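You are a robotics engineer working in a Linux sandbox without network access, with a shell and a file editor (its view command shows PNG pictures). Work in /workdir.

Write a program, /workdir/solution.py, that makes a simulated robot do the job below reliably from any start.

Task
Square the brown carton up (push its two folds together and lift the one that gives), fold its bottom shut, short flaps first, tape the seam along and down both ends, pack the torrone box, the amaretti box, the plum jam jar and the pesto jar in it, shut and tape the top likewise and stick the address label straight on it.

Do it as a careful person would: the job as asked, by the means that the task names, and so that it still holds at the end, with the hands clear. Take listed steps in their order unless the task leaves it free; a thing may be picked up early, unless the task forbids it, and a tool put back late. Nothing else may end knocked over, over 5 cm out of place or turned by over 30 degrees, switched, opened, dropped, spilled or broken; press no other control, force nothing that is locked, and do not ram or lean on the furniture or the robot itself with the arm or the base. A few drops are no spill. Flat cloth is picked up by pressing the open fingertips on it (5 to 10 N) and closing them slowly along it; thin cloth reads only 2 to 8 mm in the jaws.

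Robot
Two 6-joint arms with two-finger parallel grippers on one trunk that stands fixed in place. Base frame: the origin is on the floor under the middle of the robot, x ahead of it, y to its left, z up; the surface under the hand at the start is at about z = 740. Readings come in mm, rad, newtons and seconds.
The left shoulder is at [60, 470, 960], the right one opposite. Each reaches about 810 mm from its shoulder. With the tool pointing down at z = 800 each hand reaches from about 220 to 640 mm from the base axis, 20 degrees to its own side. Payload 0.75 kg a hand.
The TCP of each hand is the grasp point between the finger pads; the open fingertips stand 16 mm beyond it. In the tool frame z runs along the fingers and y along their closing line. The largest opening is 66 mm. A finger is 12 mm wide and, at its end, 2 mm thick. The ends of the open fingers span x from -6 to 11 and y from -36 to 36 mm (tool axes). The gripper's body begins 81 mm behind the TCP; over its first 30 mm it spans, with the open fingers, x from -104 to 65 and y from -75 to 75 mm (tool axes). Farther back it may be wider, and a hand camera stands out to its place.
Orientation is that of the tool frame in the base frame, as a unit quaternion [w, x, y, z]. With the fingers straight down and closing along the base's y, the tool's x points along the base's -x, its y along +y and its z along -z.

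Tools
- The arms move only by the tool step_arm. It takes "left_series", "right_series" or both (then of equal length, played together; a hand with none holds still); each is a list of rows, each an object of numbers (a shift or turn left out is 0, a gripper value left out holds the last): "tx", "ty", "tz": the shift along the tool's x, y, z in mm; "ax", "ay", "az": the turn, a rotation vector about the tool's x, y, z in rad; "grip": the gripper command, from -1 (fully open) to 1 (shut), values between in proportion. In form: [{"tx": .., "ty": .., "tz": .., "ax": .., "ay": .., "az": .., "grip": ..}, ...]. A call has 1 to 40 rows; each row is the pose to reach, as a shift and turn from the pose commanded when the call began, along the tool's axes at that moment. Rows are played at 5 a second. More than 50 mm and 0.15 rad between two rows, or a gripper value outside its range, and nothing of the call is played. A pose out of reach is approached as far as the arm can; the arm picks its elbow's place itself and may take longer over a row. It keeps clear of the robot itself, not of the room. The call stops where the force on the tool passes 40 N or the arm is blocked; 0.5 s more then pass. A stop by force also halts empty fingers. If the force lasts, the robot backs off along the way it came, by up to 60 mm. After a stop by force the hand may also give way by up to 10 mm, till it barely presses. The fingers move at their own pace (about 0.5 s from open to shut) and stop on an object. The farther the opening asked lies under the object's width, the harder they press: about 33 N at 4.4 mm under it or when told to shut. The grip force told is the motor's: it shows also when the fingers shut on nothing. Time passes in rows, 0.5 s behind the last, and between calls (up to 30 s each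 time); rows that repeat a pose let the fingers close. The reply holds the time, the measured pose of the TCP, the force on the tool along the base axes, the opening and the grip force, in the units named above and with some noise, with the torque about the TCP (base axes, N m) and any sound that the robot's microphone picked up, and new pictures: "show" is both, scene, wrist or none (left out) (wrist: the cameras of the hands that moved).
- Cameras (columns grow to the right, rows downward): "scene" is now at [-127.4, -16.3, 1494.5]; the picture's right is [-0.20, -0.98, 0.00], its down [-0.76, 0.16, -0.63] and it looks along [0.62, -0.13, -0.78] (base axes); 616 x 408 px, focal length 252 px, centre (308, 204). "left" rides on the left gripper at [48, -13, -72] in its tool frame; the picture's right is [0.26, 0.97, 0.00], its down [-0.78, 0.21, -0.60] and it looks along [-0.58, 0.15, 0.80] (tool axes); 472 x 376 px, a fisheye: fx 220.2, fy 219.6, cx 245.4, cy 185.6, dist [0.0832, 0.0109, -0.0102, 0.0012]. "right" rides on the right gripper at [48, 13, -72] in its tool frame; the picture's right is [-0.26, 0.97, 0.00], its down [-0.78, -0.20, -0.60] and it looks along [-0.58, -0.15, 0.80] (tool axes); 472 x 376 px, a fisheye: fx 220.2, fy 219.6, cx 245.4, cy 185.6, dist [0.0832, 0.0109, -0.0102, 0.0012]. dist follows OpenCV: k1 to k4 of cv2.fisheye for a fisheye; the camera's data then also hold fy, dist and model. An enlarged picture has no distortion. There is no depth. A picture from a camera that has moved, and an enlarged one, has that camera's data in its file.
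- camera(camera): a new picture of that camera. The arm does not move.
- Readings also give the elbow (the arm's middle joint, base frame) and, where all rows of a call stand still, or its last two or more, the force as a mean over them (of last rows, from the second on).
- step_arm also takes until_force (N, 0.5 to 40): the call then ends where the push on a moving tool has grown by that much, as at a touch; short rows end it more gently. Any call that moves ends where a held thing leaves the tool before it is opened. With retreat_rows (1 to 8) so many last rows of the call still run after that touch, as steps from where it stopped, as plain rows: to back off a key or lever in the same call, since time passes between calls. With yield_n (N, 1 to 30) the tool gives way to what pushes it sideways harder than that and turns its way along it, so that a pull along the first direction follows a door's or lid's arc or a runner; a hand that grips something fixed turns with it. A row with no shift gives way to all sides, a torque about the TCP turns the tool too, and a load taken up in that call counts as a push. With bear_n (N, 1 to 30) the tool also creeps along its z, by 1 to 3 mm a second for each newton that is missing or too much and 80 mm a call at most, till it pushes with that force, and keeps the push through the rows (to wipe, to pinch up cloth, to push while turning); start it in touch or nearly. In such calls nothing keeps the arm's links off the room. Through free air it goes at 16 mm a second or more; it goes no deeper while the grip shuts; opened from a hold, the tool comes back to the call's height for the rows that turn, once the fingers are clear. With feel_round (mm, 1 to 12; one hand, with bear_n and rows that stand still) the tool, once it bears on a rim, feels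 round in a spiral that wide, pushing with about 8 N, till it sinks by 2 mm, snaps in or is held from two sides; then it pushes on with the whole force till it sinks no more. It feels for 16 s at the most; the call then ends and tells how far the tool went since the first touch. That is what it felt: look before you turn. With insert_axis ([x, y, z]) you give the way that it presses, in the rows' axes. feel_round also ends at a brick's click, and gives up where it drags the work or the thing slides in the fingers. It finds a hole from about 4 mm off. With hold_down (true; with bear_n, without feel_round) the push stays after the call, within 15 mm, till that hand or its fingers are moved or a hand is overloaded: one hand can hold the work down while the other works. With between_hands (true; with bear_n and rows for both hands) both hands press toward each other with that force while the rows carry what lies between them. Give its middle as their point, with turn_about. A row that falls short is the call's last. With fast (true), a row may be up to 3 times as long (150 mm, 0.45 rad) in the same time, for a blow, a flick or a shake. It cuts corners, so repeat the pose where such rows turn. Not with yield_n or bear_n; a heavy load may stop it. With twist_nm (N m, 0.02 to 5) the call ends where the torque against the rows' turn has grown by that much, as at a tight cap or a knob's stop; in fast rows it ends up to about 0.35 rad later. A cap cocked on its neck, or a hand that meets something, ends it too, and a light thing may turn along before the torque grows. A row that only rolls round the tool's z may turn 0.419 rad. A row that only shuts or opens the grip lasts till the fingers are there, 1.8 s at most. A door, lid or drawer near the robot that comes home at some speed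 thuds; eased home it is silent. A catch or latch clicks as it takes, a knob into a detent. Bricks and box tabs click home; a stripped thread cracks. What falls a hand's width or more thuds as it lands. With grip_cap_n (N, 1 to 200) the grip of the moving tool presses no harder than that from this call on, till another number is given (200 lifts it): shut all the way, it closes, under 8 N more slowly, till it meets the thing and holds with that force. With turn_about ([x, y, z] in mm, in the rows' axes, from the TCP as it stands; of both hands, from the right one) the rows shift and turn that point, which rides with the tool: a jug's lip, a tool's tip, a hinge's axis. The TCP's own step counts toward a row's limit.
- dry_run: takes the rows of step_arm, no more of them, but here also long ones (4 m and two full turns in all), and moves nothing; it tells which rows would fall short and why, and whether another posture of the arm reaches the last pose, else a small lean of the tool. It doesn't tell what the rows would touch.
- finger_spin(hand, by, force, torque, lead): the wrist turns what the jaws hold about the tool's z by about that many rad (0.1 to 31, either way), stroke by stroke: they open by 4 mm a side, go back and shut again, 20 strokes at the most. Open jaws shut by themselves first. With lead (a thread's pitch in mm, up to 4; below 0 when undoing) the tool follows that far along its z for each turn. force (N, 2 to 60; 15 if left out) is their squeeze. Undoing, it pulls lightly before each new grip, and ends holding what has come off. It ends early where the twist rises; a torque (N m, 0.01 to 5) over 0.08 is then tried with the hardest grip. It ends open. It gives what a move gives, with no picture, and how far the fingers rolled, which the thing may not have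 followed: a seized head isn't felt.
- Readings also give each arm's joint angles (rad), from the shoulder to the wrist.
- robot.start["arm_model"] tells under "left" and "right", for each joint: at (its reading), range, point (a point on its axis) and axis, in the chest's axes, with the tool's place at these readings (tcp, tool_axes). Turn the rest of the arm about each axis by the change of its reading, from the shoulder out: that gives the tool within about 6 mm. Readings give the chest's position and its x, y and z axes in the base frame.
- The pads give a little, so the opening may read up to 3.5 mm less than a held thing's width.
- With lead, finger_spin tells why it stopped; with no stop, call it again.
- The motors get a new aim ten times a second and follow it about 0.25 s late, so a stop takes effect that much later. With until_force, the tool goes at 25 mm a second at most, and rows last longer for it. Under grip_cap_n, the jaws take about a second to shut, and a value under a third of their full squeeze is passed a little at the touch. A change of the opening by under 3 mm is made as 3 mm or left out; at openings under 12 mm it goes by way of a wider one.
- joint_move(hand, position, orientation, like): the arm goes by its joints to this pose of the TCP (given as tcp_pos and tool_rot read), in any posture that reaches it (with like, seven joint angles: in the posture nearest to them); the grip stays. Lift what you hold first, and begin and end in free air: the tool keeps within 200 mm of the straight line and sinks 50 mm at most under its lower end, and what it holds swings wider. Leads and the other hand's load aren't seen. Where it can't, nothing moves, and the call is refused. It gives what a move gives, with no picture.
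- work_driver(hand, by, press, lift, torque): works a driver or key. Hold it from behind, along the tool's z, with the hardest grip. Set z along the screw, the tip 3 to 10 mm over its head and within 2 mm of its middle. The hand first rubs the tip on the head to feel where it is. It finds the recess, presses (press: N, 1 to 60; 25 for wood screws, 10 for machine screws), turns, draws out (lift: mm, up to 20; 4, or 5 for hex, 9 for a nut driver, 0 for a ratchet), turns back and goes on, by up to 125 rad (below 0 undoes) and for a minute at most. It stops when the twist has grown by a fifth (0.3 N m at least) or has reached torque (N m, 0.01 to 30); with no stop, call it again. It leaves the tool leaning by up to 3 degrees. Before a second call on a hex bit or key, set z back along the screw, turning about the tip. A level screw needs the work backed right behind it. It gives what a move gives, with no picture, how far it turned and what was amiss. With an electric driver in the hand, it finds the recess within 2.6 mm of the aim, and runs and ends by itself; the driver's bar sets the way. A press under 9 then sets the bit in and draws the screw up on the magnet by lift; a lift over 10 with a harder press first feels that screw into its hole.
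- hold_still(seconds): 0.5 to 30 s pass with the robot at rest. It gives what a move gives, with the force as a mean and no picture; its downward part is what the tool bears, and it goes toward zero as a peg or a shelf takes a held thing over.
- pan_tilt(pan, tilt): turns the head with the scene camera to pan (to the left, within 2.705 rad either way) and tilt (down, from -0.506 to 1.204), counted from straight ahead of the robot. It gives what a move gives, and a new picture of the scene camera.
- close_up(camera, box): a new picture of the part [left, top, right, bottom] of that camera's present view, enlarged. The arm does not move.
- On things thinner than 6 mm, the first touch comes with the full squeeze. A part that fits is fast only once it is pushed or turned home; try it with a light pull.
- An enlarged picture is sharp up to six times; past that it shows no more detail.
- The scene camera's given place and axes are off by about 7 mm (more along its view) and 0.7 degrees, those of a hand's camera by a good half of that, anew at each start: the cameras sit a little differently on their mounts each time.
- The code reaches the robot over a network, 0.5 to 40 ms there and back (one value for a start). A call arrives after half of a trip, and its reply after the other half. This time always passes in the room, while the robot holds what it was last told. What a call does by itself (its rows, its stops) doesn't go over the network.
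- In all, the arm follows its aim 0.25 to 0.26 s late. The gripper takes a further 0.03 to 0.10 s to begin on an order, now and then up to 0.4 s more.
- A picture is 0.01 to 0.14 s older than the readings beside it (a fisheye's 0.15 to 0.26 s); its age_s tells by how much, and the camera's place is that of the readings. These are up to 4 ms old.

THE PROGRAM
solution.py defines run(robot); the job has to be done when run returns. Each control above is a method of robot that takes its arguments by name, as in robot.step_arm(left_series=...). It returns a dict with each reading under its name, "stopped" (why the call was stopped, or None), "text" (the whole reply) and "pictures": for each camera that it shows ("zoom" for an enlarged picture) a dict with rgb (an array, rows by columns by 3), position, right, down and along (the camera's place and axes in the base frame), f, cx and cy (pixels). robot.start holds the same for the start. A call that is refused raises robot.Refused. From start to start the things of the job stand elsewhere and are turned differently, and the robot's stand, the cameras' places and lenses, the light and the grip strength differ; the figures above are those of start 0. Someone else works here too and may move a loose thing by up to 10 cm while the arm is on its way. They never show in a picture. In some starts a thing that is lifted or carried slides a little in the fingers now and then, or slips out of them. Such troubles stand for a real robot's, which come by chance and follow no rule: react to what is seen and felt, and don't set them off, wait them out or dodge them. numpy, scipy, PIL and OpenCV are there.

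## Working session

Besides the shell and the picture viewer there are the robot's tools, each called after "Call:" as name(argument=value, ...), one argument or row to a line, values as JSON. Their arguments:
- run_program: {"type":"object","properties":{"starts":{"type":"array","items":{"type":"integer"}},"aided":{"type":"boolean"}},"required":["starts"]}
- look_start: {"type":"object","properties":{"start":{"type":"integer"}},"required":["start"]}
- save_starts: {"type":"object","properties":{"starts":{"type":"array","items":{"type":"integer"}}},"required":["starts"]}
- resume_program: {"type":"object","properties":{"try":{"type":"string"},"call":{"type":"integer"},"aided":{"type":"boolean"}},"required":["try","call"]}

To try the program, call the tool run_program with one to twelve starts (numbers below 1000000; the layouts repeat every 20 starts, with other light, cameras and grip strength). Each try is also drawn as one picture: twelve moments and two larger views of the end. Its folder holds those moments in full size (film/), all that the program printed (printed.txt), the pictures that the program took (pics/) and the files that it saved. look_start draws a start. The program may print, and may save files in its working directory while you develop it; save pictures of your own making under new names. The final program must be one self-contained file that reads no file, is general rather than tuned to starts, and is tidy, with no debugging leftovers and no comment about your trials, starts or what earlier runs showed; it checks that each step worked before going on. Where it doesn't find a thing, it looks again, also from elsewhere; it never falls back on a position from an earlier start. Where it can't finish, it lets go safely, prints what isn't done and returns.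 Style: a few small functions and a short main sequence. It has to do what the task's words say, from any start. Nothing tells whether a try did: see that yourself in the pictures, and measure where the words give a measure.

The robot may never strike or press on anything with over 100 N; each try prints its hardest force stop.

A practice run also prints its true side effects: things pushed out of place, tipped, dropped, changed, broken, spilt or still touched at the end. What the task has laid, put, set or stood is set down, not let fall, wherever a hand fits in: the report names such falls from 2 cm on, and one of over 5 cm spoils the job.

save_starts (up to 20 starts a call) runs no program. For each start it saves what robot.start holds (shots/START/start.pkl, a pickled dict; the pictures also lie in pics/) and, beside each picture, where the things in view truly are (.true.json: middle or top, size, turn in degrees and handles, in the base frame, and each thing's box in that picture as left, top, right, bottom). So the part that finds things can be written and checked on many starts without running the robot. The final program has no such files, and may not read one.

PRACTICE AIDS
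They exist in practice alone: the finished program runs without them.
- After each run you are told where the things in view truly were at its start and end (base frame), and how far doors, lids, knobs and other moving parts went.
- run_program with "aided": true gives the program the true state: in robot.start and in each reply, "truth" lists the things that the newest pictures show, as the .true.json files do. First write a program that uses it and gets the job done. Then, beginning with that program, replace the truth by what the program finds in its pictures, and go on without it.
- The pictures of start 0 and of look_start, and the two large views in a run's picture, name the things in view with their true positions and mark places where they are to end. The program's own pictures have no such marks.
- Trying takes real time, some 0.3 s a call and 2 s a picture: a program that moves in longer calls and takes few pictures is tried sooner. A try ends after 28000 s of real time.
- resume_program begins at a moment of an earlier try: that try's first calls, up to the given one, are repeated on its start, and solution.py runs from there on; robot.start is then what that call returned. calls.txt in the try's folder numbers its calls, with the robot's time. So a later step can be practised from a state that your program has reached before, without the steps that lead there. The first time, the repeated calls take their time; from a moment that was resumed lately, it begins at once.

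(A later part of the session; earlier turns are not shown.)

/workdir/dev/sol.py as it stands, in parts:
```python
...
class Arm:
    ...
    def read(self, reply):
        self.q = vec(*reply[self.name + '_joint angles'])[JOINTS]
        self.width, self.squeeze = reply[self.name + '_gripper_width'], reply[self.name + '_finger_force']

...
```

View /workdir/v/c.png

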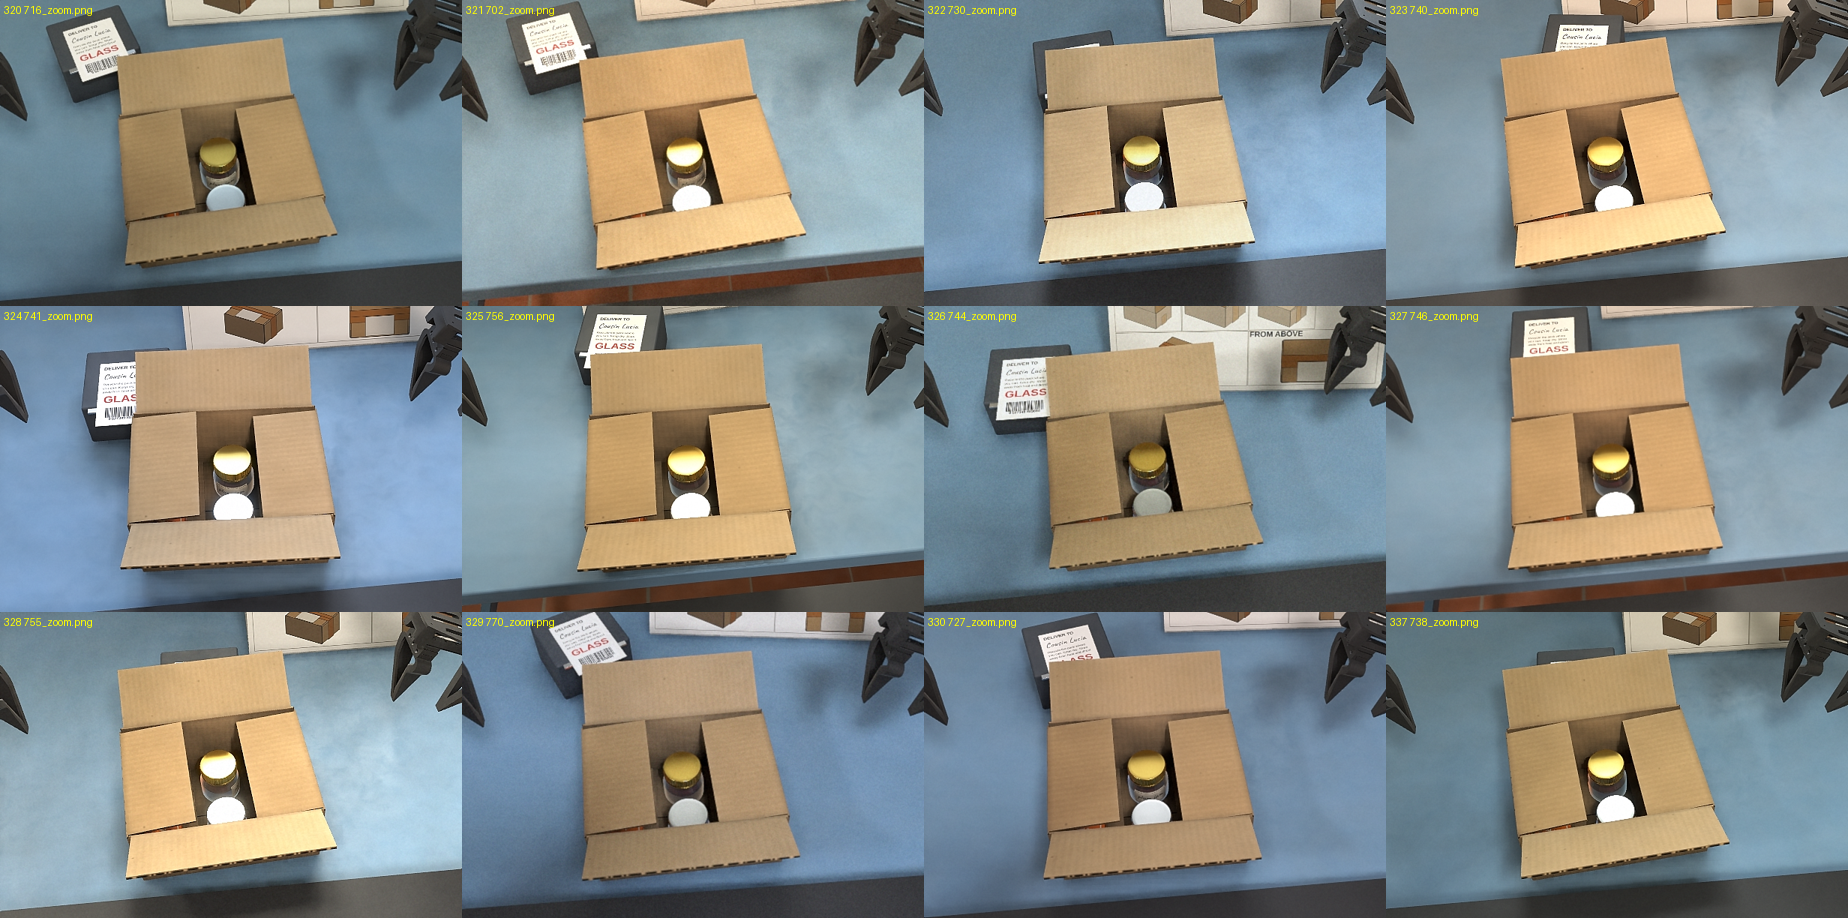

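View /workdir/v/d.png

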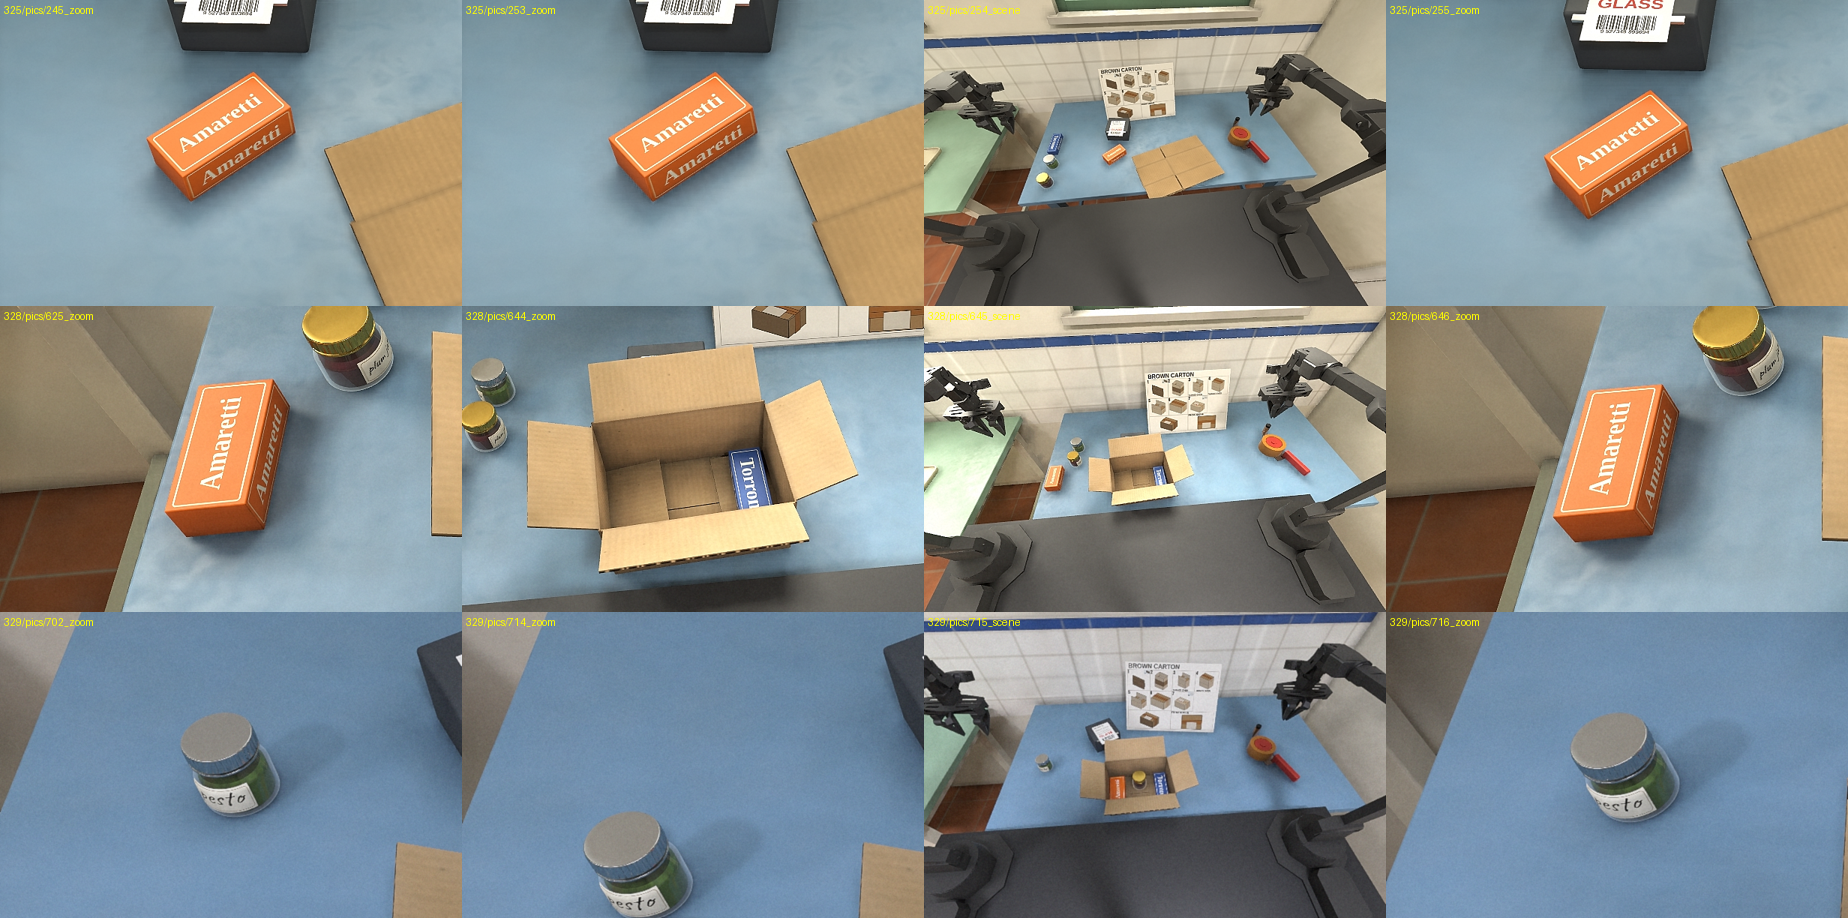

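```bash
cd /workdir; sed -n 222,262p runs/121_start325/calls.txt | tr '\n' ';'; echo; sed -n 608,645p runs/121_start328/calls.txt | tr '\n' ';'; echo; ls runs/121_start325/pics | grep -E "^2[2-6].*png" | tr '\n' ' '; ls runs/121_start328/pics | grep -E "^6[2-6].*png" | tr '\n' ' '; sed -n 1700,1830p dev/sol.py
```

```text
222 228.2 s step_arm;223 229.6 s joint_move;224 230.7 s joint_move;225 230.7 s close_up;226 230.9 s camera;227 231.1 s close_up;228 233.4 s step_arm;229 235.2 s joint_move;230 236.2 s hold_still;231 236.2 s camera;232 237.5 s step_arm;233 238.2 s step_arm;234 239.2 s hold_still;235 239.2 s camera;236 240.5 s step_arm;237 241.2 s step_arm;238 241.9 s step_arm;239 243.7 s step_arm;240 244.4 s step_arm;241 246.9 s step_arm;242 247.6 s step_arm;243 248.3 s step_arm;244 249.1 s step_arm;245 249.8 s step_arm;246 250.5 s step_arm;247 251.4 s step_arm;248 253.2 s step_arm;249 254.5 s step_arm;250 255.5 s hold_still;251 255.5 s camera;252 256.9 s step_arm;253 256.9 s close_up;254 259.5 s joint_move;255 260.6 s joint_move;256 263.1 s joint_move;257 263.1 s close_up;258 264.3 s step_arm;259 265.1 s step_arm;260 265.9 s step_arm;261 267.0 s step_arm;262 270.4 s step_arm;
608 871.6 s step_arm;609 876.0 s step_arm;610 876.7 s step_arm;611 877.6 s step_arm;612 878.3 s step_arm;613 879.0 s step_arm;614 880.0 s step_arm;615 880.9 s step_arm;616 882.6 s step_arm;617 884.3 s step_arm;618 885.9 s joint_move;619 885.9 s close_up;620 887.4 s step_arm;621 889.2 s joint_move;622 892.5 s step_arm;623 893.2 s step_arm;624 893.9 s step_arm;625 896.3 s step_arm;626 898.8 s step_arm;627 900.5 s joint_move;628 900.5 s close_up;629 900.9 s close_up;630 902.3 s step_arm;631 903.8 s joint_move;632 904.8 s hold_still;633 904.8 s camera;634 906.0 s step_arm;635 906.7 s step_arm;636 907.5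 s step_arm;637 908.5 s hold_still;638 908.5 s camera;639 909.7 s step_arm;640 911.0 s step_arm;641 913.5 s step_arm;642 918.1 s step_arm;643 919.0 s step_arm;644 919.7 s step_arm;645 920.7 s step_arm;
229_left.png 230_zoom.png 235_left.png 243_left.png 245_zoom.png 253_zoom.png 254_scene.png 255_zoom.png 259_left.png 263_left.png 624_zoom.png 625_zoom.png 629_left.png 632_left.png 644_zoom.png 645_scene.png 646_zoom.png 650_left.png 654_left.png     """The first path along which the arm has enough room, or else the one with the most; and that room.

    A path counts as the tighter, the more often a hand has been held up or has lost sight of its work on it.
    """
    best = -np.inf, None
    for path in paths:
        setbacks = sum(any(near_enough(pose, balked, 40, 8) for pose in path) for balked in rig.balked)
        room = min(rig.room({arm: path}, *spared), -3.5 * setbacks if setbacks else np.inf)
        best = max(best, (room, path), key=lambda option: option[0])
        if best[0] > 14:
            break
    return best


def check_unmoved(rig, arm, thing, before):
    if not (thing.fallen or rig.look_near(thing, thing.x, arm)):
        rig.balked.append(arm.pose)
        raise Trouble(f'the {thing.name} is not to be seen under the hand')
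    check(near_enough(thing.pose, before, 15, 10), f'the {thing.name} was moved')


def take(rig, arm, thing, path):
    """Takes hold of the thing at the second pose of the path, looking again on the way down from the first."""
    before = thing.pose
    rig.grip([arm], thing.opening)
    rig.travel({arm: path})
    for height in (35, 0):
        check_unmoved(rig, arm, thing, before)
        grasp = thing.pose @ inv(before) @ path[1]
        rig.reach({arm: [at(z=height) @ grasp]}, speed=70)
    rig.grip([arm], 0, thing.squeeze)
    check(abs(arm.width + 1 - thing.thickness) < 4.5, f'the {thing.name} is not in the fingers')
    arm.held, arm.way, arm.load = thing, [grasp], apply(inv(arm.pose), surface_points(thing.solid(thing.x), 40))
    return grasp


def release(rig, arm, width):
    arm.held, arm.load, arm.mass = None, np.zeros((0, 3)), 0.0
    rig.grip([arm], width)


def let_go(rig, arm, thing, away):
    check(arm.holds, f'the {thing.name} slipped out')
    release(rig, arm, min(66, thing.thickness + 10))
    rig.play({arm: [away]}, speed=110)


def carry(rig, arm, thing, path):
    """Takes the thing up and sets it down again at the last pose but one."""
    grasp = take(rig, arm, thing, path)
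    arm.mass = 0 if thing is rig.gun else thing.mass
    arm.way += [at(z=path[2][2, 3] - path[1][2, 3]) @ grasp, *path[3:-1]]
    rig.play({arm: arm.way[1:2]}, speed=90)
    rig.reach({arm: path[3:-2]}, speed=130)
    rig.reach({arm: [at(z=min(8, path[-3][2, 3] - path[-2][2, 3])) @ path[-2]]}, speed=90)
    rig.play({arm: [path[-2]]}, speed=25, touch=True)
    let_go(rig, arm, thing, path[-1])


def feel_for(rig, arm, thing, goal, away):
    """After a slip over the goal, feels for the thing straight below the hand, and slides it into place."""
    rig.grip([arm], thing.opening)
    rig.reach({arm: [at(z=goal[2, 3] + 3 - arm.pose[2, 3]) @ arm.pose]}, speed=50)
    rig.grip([arm], 0, thing.squeeze)
    rig.play({arm: [goal]}, speed=25, touch=True)
    let_go(rig, arm, thing, away)


def put_back(rig, arm):
    """Takes what the hand holds back along its way, and sets it down where it was taken up.

    A jar that has slid down to its neck hangs lower.
    """
    leg = np.argmin([distance(start, arm.pose) + distance(arm.pose, end) - distance(start, end)
                     for start, end in pairwise([*arm.way, arm.way[-1]])])
    way = [at(z=20 if arm.width < arm.held.thickness - 4 else 0) @ pose for pose in arm.way]
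    rig.play({arm: [*way[leg:0:-1], at(z=8) @ way[0]]}, speed=110)
    rig.play({arm: [at(z=-1.5) @ way[0]]}, speed=25, touch=True)
    release(rig, arm, arm.held.opening)


def confirm(rig, arm, thing):
    """Looks whether the thing is where the hand left it: from that hand, or else from the head."""
    if thing.fallen or not rig.look_near(thing, thing.x, arm):
        rig.rest(arm)
        check(rig.look_near(thing, thing.x), f'the {thing.name} is not where it was left')


def detour(rig, arm, thing, goal, path):
    """Where the path is high or tight, a low one round the other things, if that has room; or else the path."""
    grasp, room = inv(thing.pose) @ path[1], rig.room({arm: path}, thing)
    merit = min(room, 12) - 2 if distance(*path[1:3]) > 2 * LOW else room + 1
    ways = islice(ways_round(rig, thing, goal), 25 if merit < 11 and thing is not rig.gun else 0)
    room, low = roomiest(rig, arm, ([*path[:2], *(pose @ grasp for pose in way), *path[-2:]] for way in ways), thing)
    return low if room > merit else path


def move_to(rig, arm, thing, goals):
    """Moves the thing into the first of these states that the hand can take it to."""
    for x in goals:
        start, goal = thing.pose, thing.pose_of(x)
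        way = straight_way(rig, thing, goal)
        poses = way and [HOVER @ start, start, *way, at(z=-1.5) @ goal, HOVER @ goal]
        paths = ([pose @ grasp for pose in poses] for grasp in thing.grasps(False) if way)
        room, path = roomiest(rig, arm, paths, thing)
        if room > -5:
            carry(rig, arm, thing, detour(rig, arm, thing, goal, path))
            thing.x = x
            return confirm(rig, arm, thing)
    raise Trouble(f'the {thing.name} cannot be moved out of the way')


def grasping_room(rig, arm, thing, pose):
    return roomiest(rig, arm, ([HOVER @ pose @ grasp, pose @ grasp] for grasp in thing.grasps(False)), thing)[0]


def stands_clear(rig, thing, x, busy, margin):
    """Whether the thing would be on the table in this state, clear of the busy points and of the other things."""
    parts, (near, right, left) = thing.solid(x), rig.edges
    points = corners(parts)
    return (points[:, 0].min() > near - 20 + margin and right + margin < points[:, 1].min()
            and points[:, 1].max() < left - 1.5 * margin and gaps(busy, parts).min() > margin
            and gaps(surface_points(parts), rig.solids(thing)).min() > 2 * margin)


def draw_out(rig, arm, thing):
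    """Where the fingers cannot get round a thing, slides it clear with the fingertips on its top."""
    def clear(goal):
        x = np.r_[goal[:2, 3], thing.x[2:]]
        passing = (surface_points(thing.solid(on_way)) for on_way in np.linspace(thing.x, x, 5)[1:])
        return (stands_clear(rig, thing, x, corners(TRUNK), 3) and grasping_room(rig, arm, thing, goal) > 14
```

```bash
cd /workdir; python3 - <<'E'
from PIL import Image,ImageDraw
F=['325/pics/229_left','325/pics/230_zoom','325/pics/235_left','325/pics/243_left','328/pics/624_zoom','328/pics/629_left','328/pics/632_left','328/pics/650_left']
M=Image.new('RGB',(462*4,368*2))
for i,f in enumerate(F):
    t=Image.open('/workdir/runs/121_start'+f+'.png').convert('RGB').resize((462,368)); ImageDraw.Draw(t).text((4,4),f,fill=(255,255,0)); M.paste(t,(462*(i%4),368*(i//4)))
M.save('/workdir/v/d.png')
E
cat runs/121_start325/pics/243_left.json | head -40; grep -n "def find" -A40 dev/sol.py | sed -n 1,140p
```

```text
{"position": [495.5, 145.4, 940.1], "right": [0.2957, -0.9551, 0.0136], "down": [-0.7678, -0.2292, 0.5982], "along": [-0.5683, -0.1873, -0.8013], "f": 220.2, "cx": 245.4, "cy": 185.6, "fy": 219.6, "dist": [0.0832, 0.0109, -0.0102, 0.0012], "model": "fisheye", "age_s": 0.232}1216:    def find(self, thing):
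1217-        """Finds the thing, and returns how far it is from where it was."""
1218-        before = thing.x
1219-        if not (before is not None and not thing.dropped and self.look_near(thing, before) or self.look_round(thing)):
1220-            thing.dropped = before is not None
1221-            check(self.look_elsewhere(thing), f'the {thing.name} is not to be seen')
1222-        return np.inf if before is None else norm(thing.x[:2] - before[:2]) + abs(thing.x[2] - before[2])
1223-
1224-
1225-# ----------------------------------------------------------------------------------------------------- the survey
1226-
1227-ARM_ERRORS = vec(1.2, 0.6, 0.6, 4, 2.5, 1.5, 5, 5, 4, 0.5, 0.5, 3, 3, 6, 0.3, 0.3, 0.3)
1228-HEAD_ERRORS = vec(4, 4, 14, 0.5, 0.5, 0.5)
1229-
1230-
1231-def viewpoints(rig, arm, target, count):
1232-    """Postures, as unlike as possible, in which the hand's camera looks at the target."""
1233-    options = []
1234-    low, high = (-70, -70, -180, 0, -180, 270), (70, 70, 180, 55, 180, 470)
1235-    for x, y, side, slant, roll, back in np.random.default_rng(0).uniform(low, high, (900, 6)):
1236-        pose = at(*target + (x, y, 0)) @ rz(side) @ ry(slant) @ DOWN @ rz(roll) @ at(z=-back) @ ry(17) @ at(-45, 0, 88)
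1237-        if len(options) < 5 * count and pose[2, 3] > 900 and pose[0, 3] > 230:
1238-            options += [q for q in arm.postures(pose) if q[4] > 0.3 and abs(q[3]) < 1.8 and arm.slack(q) > 0.3
1239-                        and rig.clearance(arm, [q], rig.obstacles()) > 50]
1240-    check(options, f'the {arm.name} hand has no place to look from')
1241-    chosen = [arm.q]
1242-    for _ in range(count):
1243-        chosen.append(max(options, key=lambda q: norm((q - chosen) * (3, 2, 2, 1.5, 1.5, 0.7), axis=1).min()))
1244-    return sorted(chosen[1:], key=lambda q: q[5])
1245-
1246-
1247-def gather_views(rig):
1248-    """Pictures of the flat carton: both halves from the head, and many from each hand, with its arm and joints."""
1249-    points = corners(rig.carton.solid(rig.carton.x))
1250-    along = apply(inv(rig.carton.pose), points)[:, 1]
1251-    views = [(None, None, rig.zoom(points[half], 40)) for half in (along > -125, along < -35)]
1252-    for arm in rig.arms:
1253-        for q in viewpoints(rig, arm, points.mean(0), 12):
1254-            rig.travel_to(arm, q)
1255-            views.append((arm, arm.q, rig.hand_view(arm)))
1256-        rig.rest(arm)
--
1320:def find_things(rig):
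1321-    rig.edges = table_edges(rig)
1322-    for thing in (rig.leaflet, rig.gun, rig.label, *rig.goods):
1323-        rig.find(thing)
1324-    tell_jars_apart(rig)
1325-    rig.gun_home = rig.gun.x
1326-    choose_places(rig)
1327-
1328-
1329-# ---------------------------------------------------------------------------------------------- making up the carton
1330-
1331-WIDEST_ROLL = 207                                        # beyond it the hands' cameras would touch the table
1332-
1333-
1334-def haul(rig, hand_at, goal):
1335-    """Slides the carton to the goal with hands that press on it."""
1336-    way = [blend(rig.carton.pose, goal, share) for share in span(0, 1, 0.25)]
1337-    rig.play(rig.both(lambda side: [hand_at(place, side) for place in way]), speed=70, turn=20, touch=True)
1338-    rig.carton.put(goal)
1339-
1340-
1341-def at_fold(pose, side, y, z, lean=None):
1342-    """A hand with the edges of its fingertips at this point of the lying carton, leaning away from it."""
1343-    return pose @ at(-5, y, z) @ rx(lean or (-30 if side > 0 else 35)) @ SIDEWAYS @ at(-5 * side)
1344-
1345-
1346-def on_flat(place, side, z=0.0):
1347-    """A hand that presses on the flat carton near one of its folds."""
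1348-    return at(*apply(place, (0, 165 * side - 80, z + 7.5 - side))) @ rz(15) @ rx(-35 * side) @ rz(-90 * side) @ DOWN
1349-
1350-
1351-def slide_flat(rig):
1352-    """Slides the flat carton to where there is room to open it."""
1353-    carton, goal = rig.carton, rig.opening_place
1354-    rig.grip(rig.arms, 0)
1355-    for _ in range(4):
1356-        rig.find(carton)
1357-        if near_enough(carton.pose, goal):
1358-            return
1359-        rig.travel(rig.both(lambda side: [on_flat(place, side, z)
1360-                                          for place, z in ((carton.pose, 60), (carton.pose, 0), (goal, 0))]))
--
1884:def find_afresh(rig, arm, thing):
1885-    """Finds a thing without taking for granted which way up it is."""
1886-    thing.dropped = True
1887-    rig.rest(arm)
1888-    rig.find(thing)
1889-
1890-
1891-def stand_up(rig, arm, jar, places):
1892-    """Stands a fallen jar up again; where the hand has no room for that, lays it down another way first."""
1893-    goals = [np.r_[x[:2], yaw, tilt] for tilt in (0, 90) for x in places for yaw in (90, 0, -90, 180)]
1894-    for _ in range(3):
1895-        if jar.fallen:
1896-            move_to(rig, arm, jar, goals)
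1897-            find_afresh(rig, arm, jar)
1898-    check(not jar.fallen, f'the {jar.name} lies on its side')
1899-
1900-
1901-def drag_gun(rig, goals):
1902-    """Drags the gun into one of these states; where it has no room to turn on the way, in stages."""
1903-    gun = rig.gun
1904-    if not gun.on_edge:
1905-        draw_out(rig, rig.right, gun)
1906-    for _ in range(4):
1907-        move_to(rig, rig.right, gun, (x + (0, 0, share * wrapped(gun.x[2] - x[2]), 0)
1908-                                      for share in (0, 0.5, 1) for x in goals))
1909-        if any(near_enough(gun.pose, gun.pose_of(x), 25, 15) for x in goals):
1910-            return
1911-    raise Trouble('the tape gun cannot be dragged clear')
1912-
1913-
1914-def turning_over(gun, x):
1915-    """Ways of the hand that hang the gun from the end of its handle, turn it round and lay it down on its plate."""
1916-    def arc(resting, turn, top, lean):
1917-        nose = spot(*apply(gun.frame(np.r_[x[:3], resting]), (10, HANDLE[1, 3], 0))[:2], x[2])
1918-        return [nose @ ry(share * top) @ at(-265, 0, 18) @ ry(-share * (top + lean)) @ rz(turn) @ DOWN
1919-                for share in np.linspace(0, 1, 10)]
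1920-
1921-    for turn, spin in product((0, 180), (180, -180)):
1922-        up, down = arc(1, turn, 88, 0), arc(0, turn + 180, 72, 24)[::-1]
1923-        start, end = at(z=25) @ up[-1], at(z=40) @ down[0]
1924-        over = at(*(end - start)[:3, 3]) @ start
```

View /workdir/v/d.png

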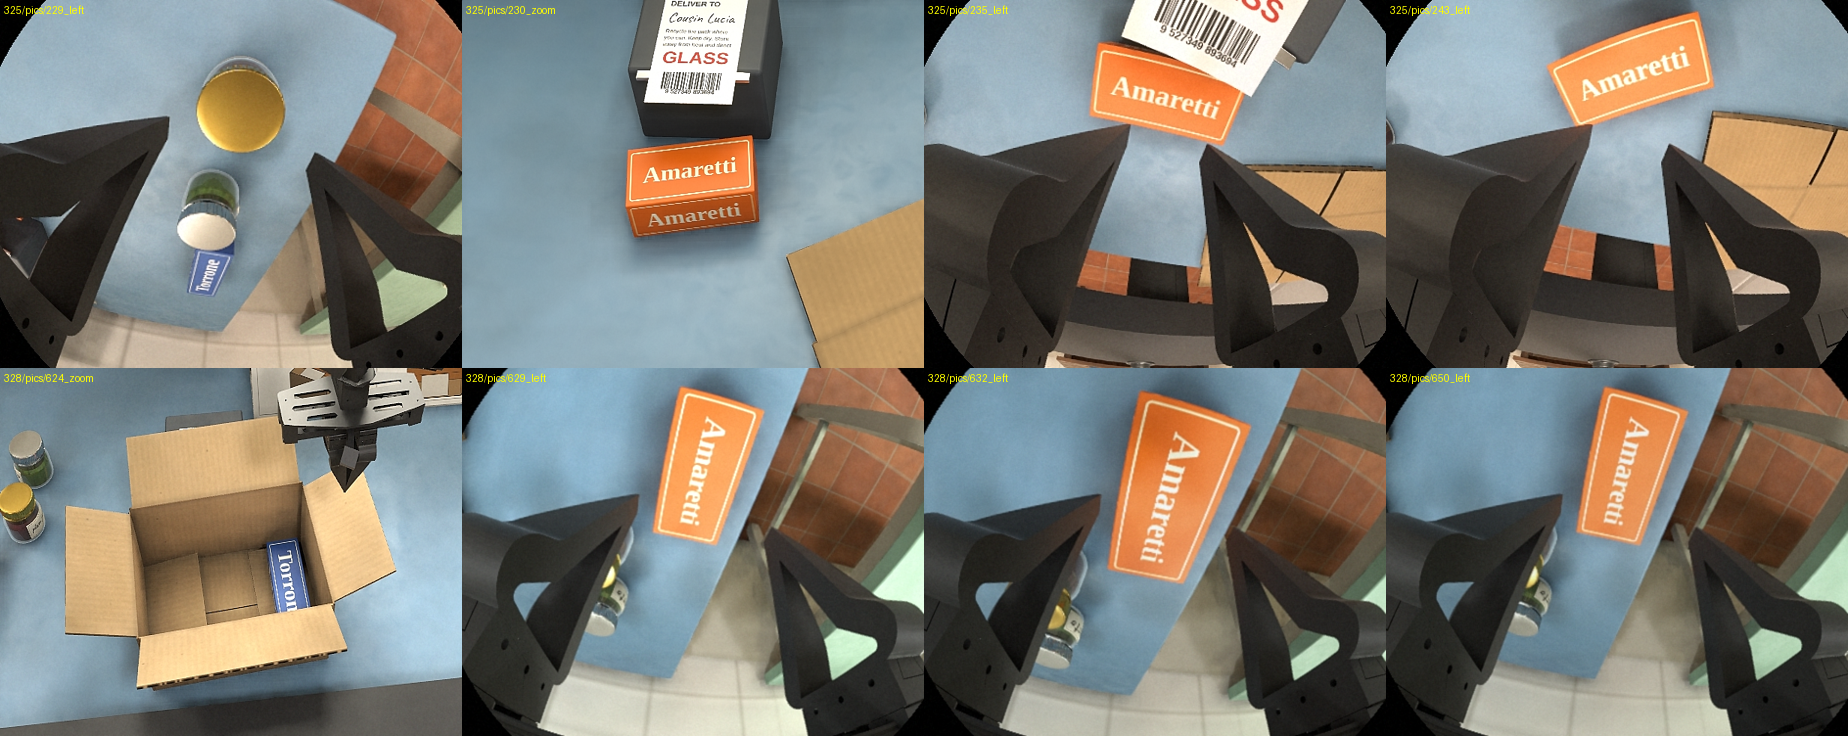

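```bash
cd /workdir; awk 'NR>=628 && NR<=680 {printf "%s %s(+%.1f) %s; ", $1,$2,$2-p,$4} {p=$2}' runs/121_start328/calls.txt; echo; echo; grep -n "    def play" -A75 dev/sol.py | head -150; grep -n "def back_off" -A50 dev/sol.py
```

```text
628 900.5(+0.0) close_up; 629 900.9(+0.4) close_up; 630 902.3(+1.4) step_arm; 631 903.8(+1.5) joint_move; 632 904.8(+1.0) hold_still; 633 904.8(+0.0) camera; 634 906.0(+1.2) step_arm; 635 906.7(+0.7) step_arm; 636 907.5(+0.8) step_arm; 637 908.5(+1.0) hold_still; 638 908.5(+0.0) camera; 639 909.7(+1.2) step_arm; 640 911.0(+1.3) step_arm; 641 913.5(+2.5) step_arm; 642 918.1(+4.6) step_arm; 643 919.0(+0.9) step_arm; 644 919.7(+0.7) step_arm; 645 920.7(+1.0) step_arm; 646 921.6(+0.9) step_arm; 647 923.4(+1.8) step_arm; 648 925.5(+2.1) step_arm; 649 927.1(+1.6) joint_move; 650 927.1(+0.0) close_up; 651 927.5(+0.4) close_up; 652 928.5(+1.0) step_arm; 653 930.3(+1.8) joint_move; 654 931.4(+1.1) hold_still; 655 931.4(+0.0) camera; 656 932.5(+1.1) step_arm; 657 933.3(+0.8) step_arm; 658 934.3(+1.0) hold_still; 659 934.3(+0.0) camera; 660 935.5(+1.2) step_arm; 661 936.2(+0.7) step_arm; 662 936.9(+0.7) step_arm; 663 938.2(+1.3) step_arm; 664 940.8(+2.6) step_arm; 665 945.7(+4.9) step_arm; 666 946.5(+0.8) step_arm; 667 947.2(+0.7) step_arm; 668 948.1(+0.9) step_arm; 669 948.9(+0.8) step_arm; 670 949.6(+0.7) step_arm; 671 950.6(+1.0) step_arm; 672 951.5(+0.9) step_arm; 673 953.2(+1.7) step_arm; 674 955.4(+2.2) step_arm; 675 955.4(+0.0) close_up; 676 956.9(+1.5) step_arm; 677 958.5(+1.6) joint_move; 678 960.2(+1.7) joint_move; 679 960.2(+0.0) close_up; 680 962.1(+1.9) step_arm; 

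979:    def play(self, paths, speed=180, turn=35, touch=False):
980-        """Moves the hands together in straight lines through their poses; with touch they may end up pressing."""
981-        steps = subdivide([[arm.pose if arm.aim is None else arm.aim, *path] for arm, path in paths.items()],
982-                          speed / 5, turn / 5)
983-        plans = [arm.plan(poses) for arm, poses in zip(paths, steps)]
984-        tcps = [plan.tcps[:1] + rows for plan, rows in zip(plans, subdivide([plan.tcps for plan in plans], 48, 8))]
985-        for first in range(0, len(tcps[0]) - 1, 40):
986-            rows = [rows_from(poses[first], poses[first + 1:first + 41]) for poses in tcps]
987-            stopped = self.call('step_arm', **{f'{arm.name}_series': own for arm, own in zip(paths, rows)})['stopped']
988-            if stopped:
989-                self.recover(stopped, paths)
990-                done = (first + int(re.search(r'\d+', stopped)[0])) * len(steps[0]) // len(tcps[0])
991-                return self.play({arm: poses[done:] for arm, poses in zip(paths, steps)}, speed, turn, touch)
992-        for arm, plan in zip(paths, plans):
993-            arm.aim, arm.command, arm.heading = plan[1:]
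994-            if not touch:
995-                arm.note_free()
996-
997-    def recover(self, stopped, moving):
998-        """A stop resets both commands. Work can go on only if it took a mere touch for a hold that was lost."""
999-        pressing = {arm: [arm.aim] for arm in self.arms if arm not in moving and arm.aim is not None}
1000-        for arm in self.arms:
1001-            arm.command = arm.q + arm.lead(arm.q, 0)
1002-            arm.note_free()
1003-        check('held thing' in stopped and not any(arm.held for arm in self.arms if arm.name + ' hand' in stopped),
1004-              f'a move was stopped ({stopped})')
1005-        if pressing:
1006-            self.play(pressing, speed=40, touch=True)
1007-
1008-    def reach(self, paths, **pace):
1009-        """As play, but goes on till the hands have really arrived."""
1010-        for limit in (22, 13, 8):
1011-            self.play(paths, **pace)
1012-            misses = {arm: distance(arm.pose, path[-1]) for arm, path in paths.items()}
1013-            self.balked += [path[-1] for arm, path in paths.items() if misses[arm] >= limit]
1014-            check(max(misses.values()) < limit, 'a hand is held up')
1015-            paths = {arm: path[-1:] for arm, path in paths.items() if misses[arm] > 1.2}
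1016-            if not paths:
1017-                return
1018-
1019-    def push(self, paths, **pace):
1020-        """Follows the poses against a load, aiming beyond each by as much as the soft arms have given way."""
1021-        for poses in zip(*paths.values()):
1022-            self.play({arm: [arm.beyond(pose)] for arm, pose in zip(paths, poses)}, touch=True, **pace)
1023-
1024-    def things(self):
1025-        return [thing for thing in (self.carton, self.gun, self.label, self.leaflet, *self.goods)
1026-                if thing.x is not None and thing not in (self.left.held, self.right.held)]
1027-
1028-    def solids(self, *spared):
1029-        return [part for thing in self.things() if thing not in spared for part in thing.solid(thing.x)]
1030-
1031-    def obstacles(self, *spared):
1032-        return [TABLE_TOP, *TRUNK, *self.solids(*spared)]
1033-
1034-    def other(self, arm):
1035-        return self.right if arm is self.left else self.left
1036-
1037-    def clearance(self, arm, track, parts):
1038-        bodies = [arm.body(q) for q in track]
1039-        points, thickness = (np.concatenate(values) for values in zip(*bodies))
1040-        return (gaps(points, parts) - thickness).min()
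1041-
1042-    def room(self, paths, *spared, also=()):
1043-        """How near the arms come to things or to their joints' limits along these paths; -inf beyond their reach."""
1044-        least, parts = np.inf, [*TRUNK, *self.solids(*spared), *also]
1045-        for arm, path in paths.items():
1046-            track = arm.track(path)
1047-            if track is None:
1048-                return -np.inf
1049-            least = min(least, self.clearance(arm, track, parts), self.clearance(arm, track, [TABLE_TOP]) + 20,
1050-                        150 * arm.freedom(track) - 12)
1051-        return least
1052-
1053-    def both(self, path_of):
1054-        return {arm: path_of(arm.side) for arm in self.arms}
2383:def back_off(rig):
2384-    """Sets down what the hands still hold, and takes them clear of the work."""
2385-    for arm in rig.arms:
2386-        with suppress(Trouble):
2387-            empty_hand(rig, arm)
2388-            ways = ([at(z=height) @ arm.pose @ at(z=-back) for height in (0, up)]
2389-                    for up, back in ((90, 40), (40, 40), (0, 30), (30, 0)))
2390-            rig.play({arm: next((way for way in ways if arm.follow(way, arm.q) is not None), [arm.pose])}, speed=90)
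2391-    for arm in rig.arms:
2392-        with suppress(Trouble):
2393-            rig.rest(arm)
2394-
2395-
2396-def insist(rig, step, *arguments, tries=5):
2397-    """Does the step; after a trouble backs off and tries again."""
2398-    for left in reversed(range(tries)):
2399-        try:
2400-            return step(rig, *arguments)
2401-        except Trouble:
2402-            back_off(rig)
2403-            if not left:
2404-                raise
2405-
2406-
2407-def job(rig):
2408-    """The steps in their order. In the carton the low boxes go to the ends, where the short flaps dip in."""
2409-    torrone, amaretti, plum, pesto = rig.goods
2410-    return [('calibrate the arms and cameras', survey),
2411-            ('find the things', find_things),
2412-            ('make room to work', make_room),
2413-            ('slide the flat carton clear', slide_flat),
2414-            ('square the carton up', square_up),
2415-            ('stand it on its head', stand_on_head),
2416-            ('fold the short bottom flaps', fold_short_flaps),
2417-            ('fold the long bottom flaps', fold_long_flaps),
2418-            ('tape the bottom', tape_seam),
2419-            ('turn the carton upright', turn_upright),
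2420-            ('spread the long top flaps', spread_long_flaps),
2421-            ('spread the short top flaps', spread_short_flaps),
2422-            ('pack the torrone box', pack, torrone, at(0, -46, 7)),
2423-            ('push it to the right end', push_to_end, rig.right, torrone),
2424-            ('pack the amaretti box', pack, amaretti, at(0, 46, 7)),
2425-            ('push it to the left end', push_to_end, rig.left, amaretti),
2426-            ('pack the plum jam jar', pack, plum, at(38, -3, 3.5)),
2427-            ('pack the pesto jar', pack, pesto, at(-38, -3, 3.5)),
2428-            ('fold the short top flaps', fold_short_flaps),
2429-            ('fold the long top flaps', fold_long_flaps),
2430-            ('tape the top', tape_seam),
2431-            ('stick the label on', stick_label),
2432-            ('press it down', press_label),
2433-            ('put the tape gun back', put_gun_back)]
```

```bash
cd /workdir; awk 'NR>=575 && NR<=629 {printf "%s %s(+%.1f) %s; ", $1,$2,$2-p,$4} {p=$2}' runs/121_start328/calls.txt; echo; ls runs/121_start328/pics | grep -E "^6[0-9][0-9].*png" | tr '\n' ' '
```

```text
575 836.7(+1.2) step_arm; 576 838.1(+1.4) joint_move; 577 839.1(+1.0) hold_still; 578 839.1(+0.0) camera; 579 840.4(+1.3) step_arm; 580 841.4(+1.0) hold_still; 581 841.4(+0.0) camera; 582 842.7(+1.3) step_arm; 583 843.4(+0.7) step_arm; 584 844.1(+0.7) step_arm; 585 845.8(+1.7) step_arm; 586 848.2(+2.4) step_arm; 587 849.4(+1.2) step_arm; 588 851.7(+2.3) step_arm; 589 852.6(+0.9) step_arm; 590 855.0(+2.4) step_arm; 591 856.0(+1.0) joint_move; 592 857.7(+1.7) joint_move; 593 857.7(+0.0) close_up; 594 858.1(+0.4) camera; 595 858.3(+0.2) close_up; 596 859.5(+1.2) step_arm; 597 860.9(+1.4) joint_move; 598 861.9(+1.0) hold_still; 599 861.9(+0.0) camera; 600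 863.1(+1.2) step_arm; 601 863.9(+0.8) step_arm; 602 864.9(+1.0) hold_still; 603 864.9(+0.0) camera; 604 866.1(+1.2) step_arm; 605 866.8(+0.7) step_arm; 606 867.5(+0.7) step_arm; 607 869.1(+1.6) step_arm; 608 871.6(+2.5) step_arm; 609 876.0(+4.4) step_arm; 610 876.7(+0.7) step_arm; 611 877.6(+0.9) step_arm; 612 878.3(+0.7) step_arm; 613 879.0(+0.7) step_arm; 614 880.0(+1.0) step_arm; 615 880.9(+0.9) step_arm; 616 882.6(+1.7) step_arm; 617 884.3(+1.7) step_arm; 618 885.9(+1.6) joint_move; 619 885.9(+0.0) close_up; 620 887.4(+1.5) step_arm; 621 889.2(+1.8) joint_move; 622 892.5(+3.3) step_arm; 623 893.2(+0.7) step_arm; 624 893.9(+0.7) step_arm; 625 896.3(+2.4) step_arm; 626 898.8(+2.5) step_arm; 627 900.5(+1.7) joint_move; 628 900.5(+0.0) close_up; 629 900.9(+0.4) close_up; 
615_zoom.png 624_zoom.png 625_zoom.png 629_left.png 632_left.png 644_zoom.png 645_scene.png 646_zoom.png 650_left.png 654_left.png 670_zoom.png 679_zoom.png 680_zoom.png 685_left.png 690_left.png 
```

```bash
cd /workdir; cmp solution.py dev/sol.py && echo same; grep -n -i "trial\|earlier run\|debug\|TODO\|truth\|aided\|pickle\|\.save\|imwrite\|print(" solution.py; sed -n 1,16p solution.py; tail -16 solution.py; python3 - <<'E'
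import ast,re,collections
src=open('/workdir/solution.py').read(); t=ast.parse(src)
words=collections.Counter(re.findall(r'[A-Za-z_]\w*',src))
names=[n.name for n in ast.walk(t) if isinstance(n,(ast.FunctionDef,ast.ClassDef))]
names+=[x.id for n in t.body if isinstance(n,ast.Assign) for tg in n.targets for x in ast.walk(tg) if isinstance(x,ast.Name)]
names+=[a.asname or a.name for n in t.body if isinstance(n,(ast.Import,ast.ImportFrom)) for a in n.names]
print('unused:',[n for n in names if words[n]<2 and not n.startswith('__')])
L=sorted(((n.end_lineno-n.lineno+1,n.name) for n in ast.walk(t) if isinstance(n,ast.FunctionDef)),reverse=True)
print(len(L),L[:8])
E
```

```text
same
564:def sweep(picture, thing, trials, places):
565:    """Tries the thing in each trial state at all these places; returns the state that suits the picture best."""
571:    for trial in trials:
572:        x = np.r_[places.mean(0), trial]
580:        x = np.r_[places[score.argmax()], trial]
625:    def trials(self, x, turns):
707:    def trials(self, x, turns):
821:    def trials(self, x, turns):
901:    def trials(self, x, turns):
1185:        return sweep(picture, thing, thing.trials(x, turns), places)
2443:            print(f'Stopped, as {trouble}. Not done: ' + '; '.join(name for name, *_ in steps[done:]) + '.')
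2445:    print('The carton is packed, taped and labelled.')
"""Makes up a carton, packs it, tapes it shut and labels it.

Lengths are in mm and angles in degrees, except joint angles (rad). Poses are 4 x 4 matrices; the pose of a hand
is that of the point between its fingertips.
"""
import re
from collections import namedtuple
from contextlib import suppress
from functools import cache, cached_property, partial
from itertools import islice, pairwise, product

import cv2
import numpy as np
from numpy.linalg import inv, norm
from scipy.spatial.transform import Rotation

            ('tape the top', tape_seam),
            ('stick the label on', stick_label),
            ('press it down', press_label),
            ('put the tape gun back', put_gun_back)]


def run(robot):
    rig = Rig(robot)
    steps = job(rig)
    for done, (_, step, *arguments) in enumerate(steps):
        try:
            insist(rig, step, *arguments)
        except Trouble as trouble:
            print(f'Stopped, as {trouble}. Not done: ' + '; '.join(name for name, *_ in steps[done:]) + '.')
            return
    print('The carton is packed, taped and labelled.')
unused: ['run']
312 [(53, 'tape_seam'), (43, 'pop_open'), (32, 'draw_out'), (31, 'pack'), (28, 'overbend'), (27, 'job'), (27, 'bend'), (25, 'shift_carton')]
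```

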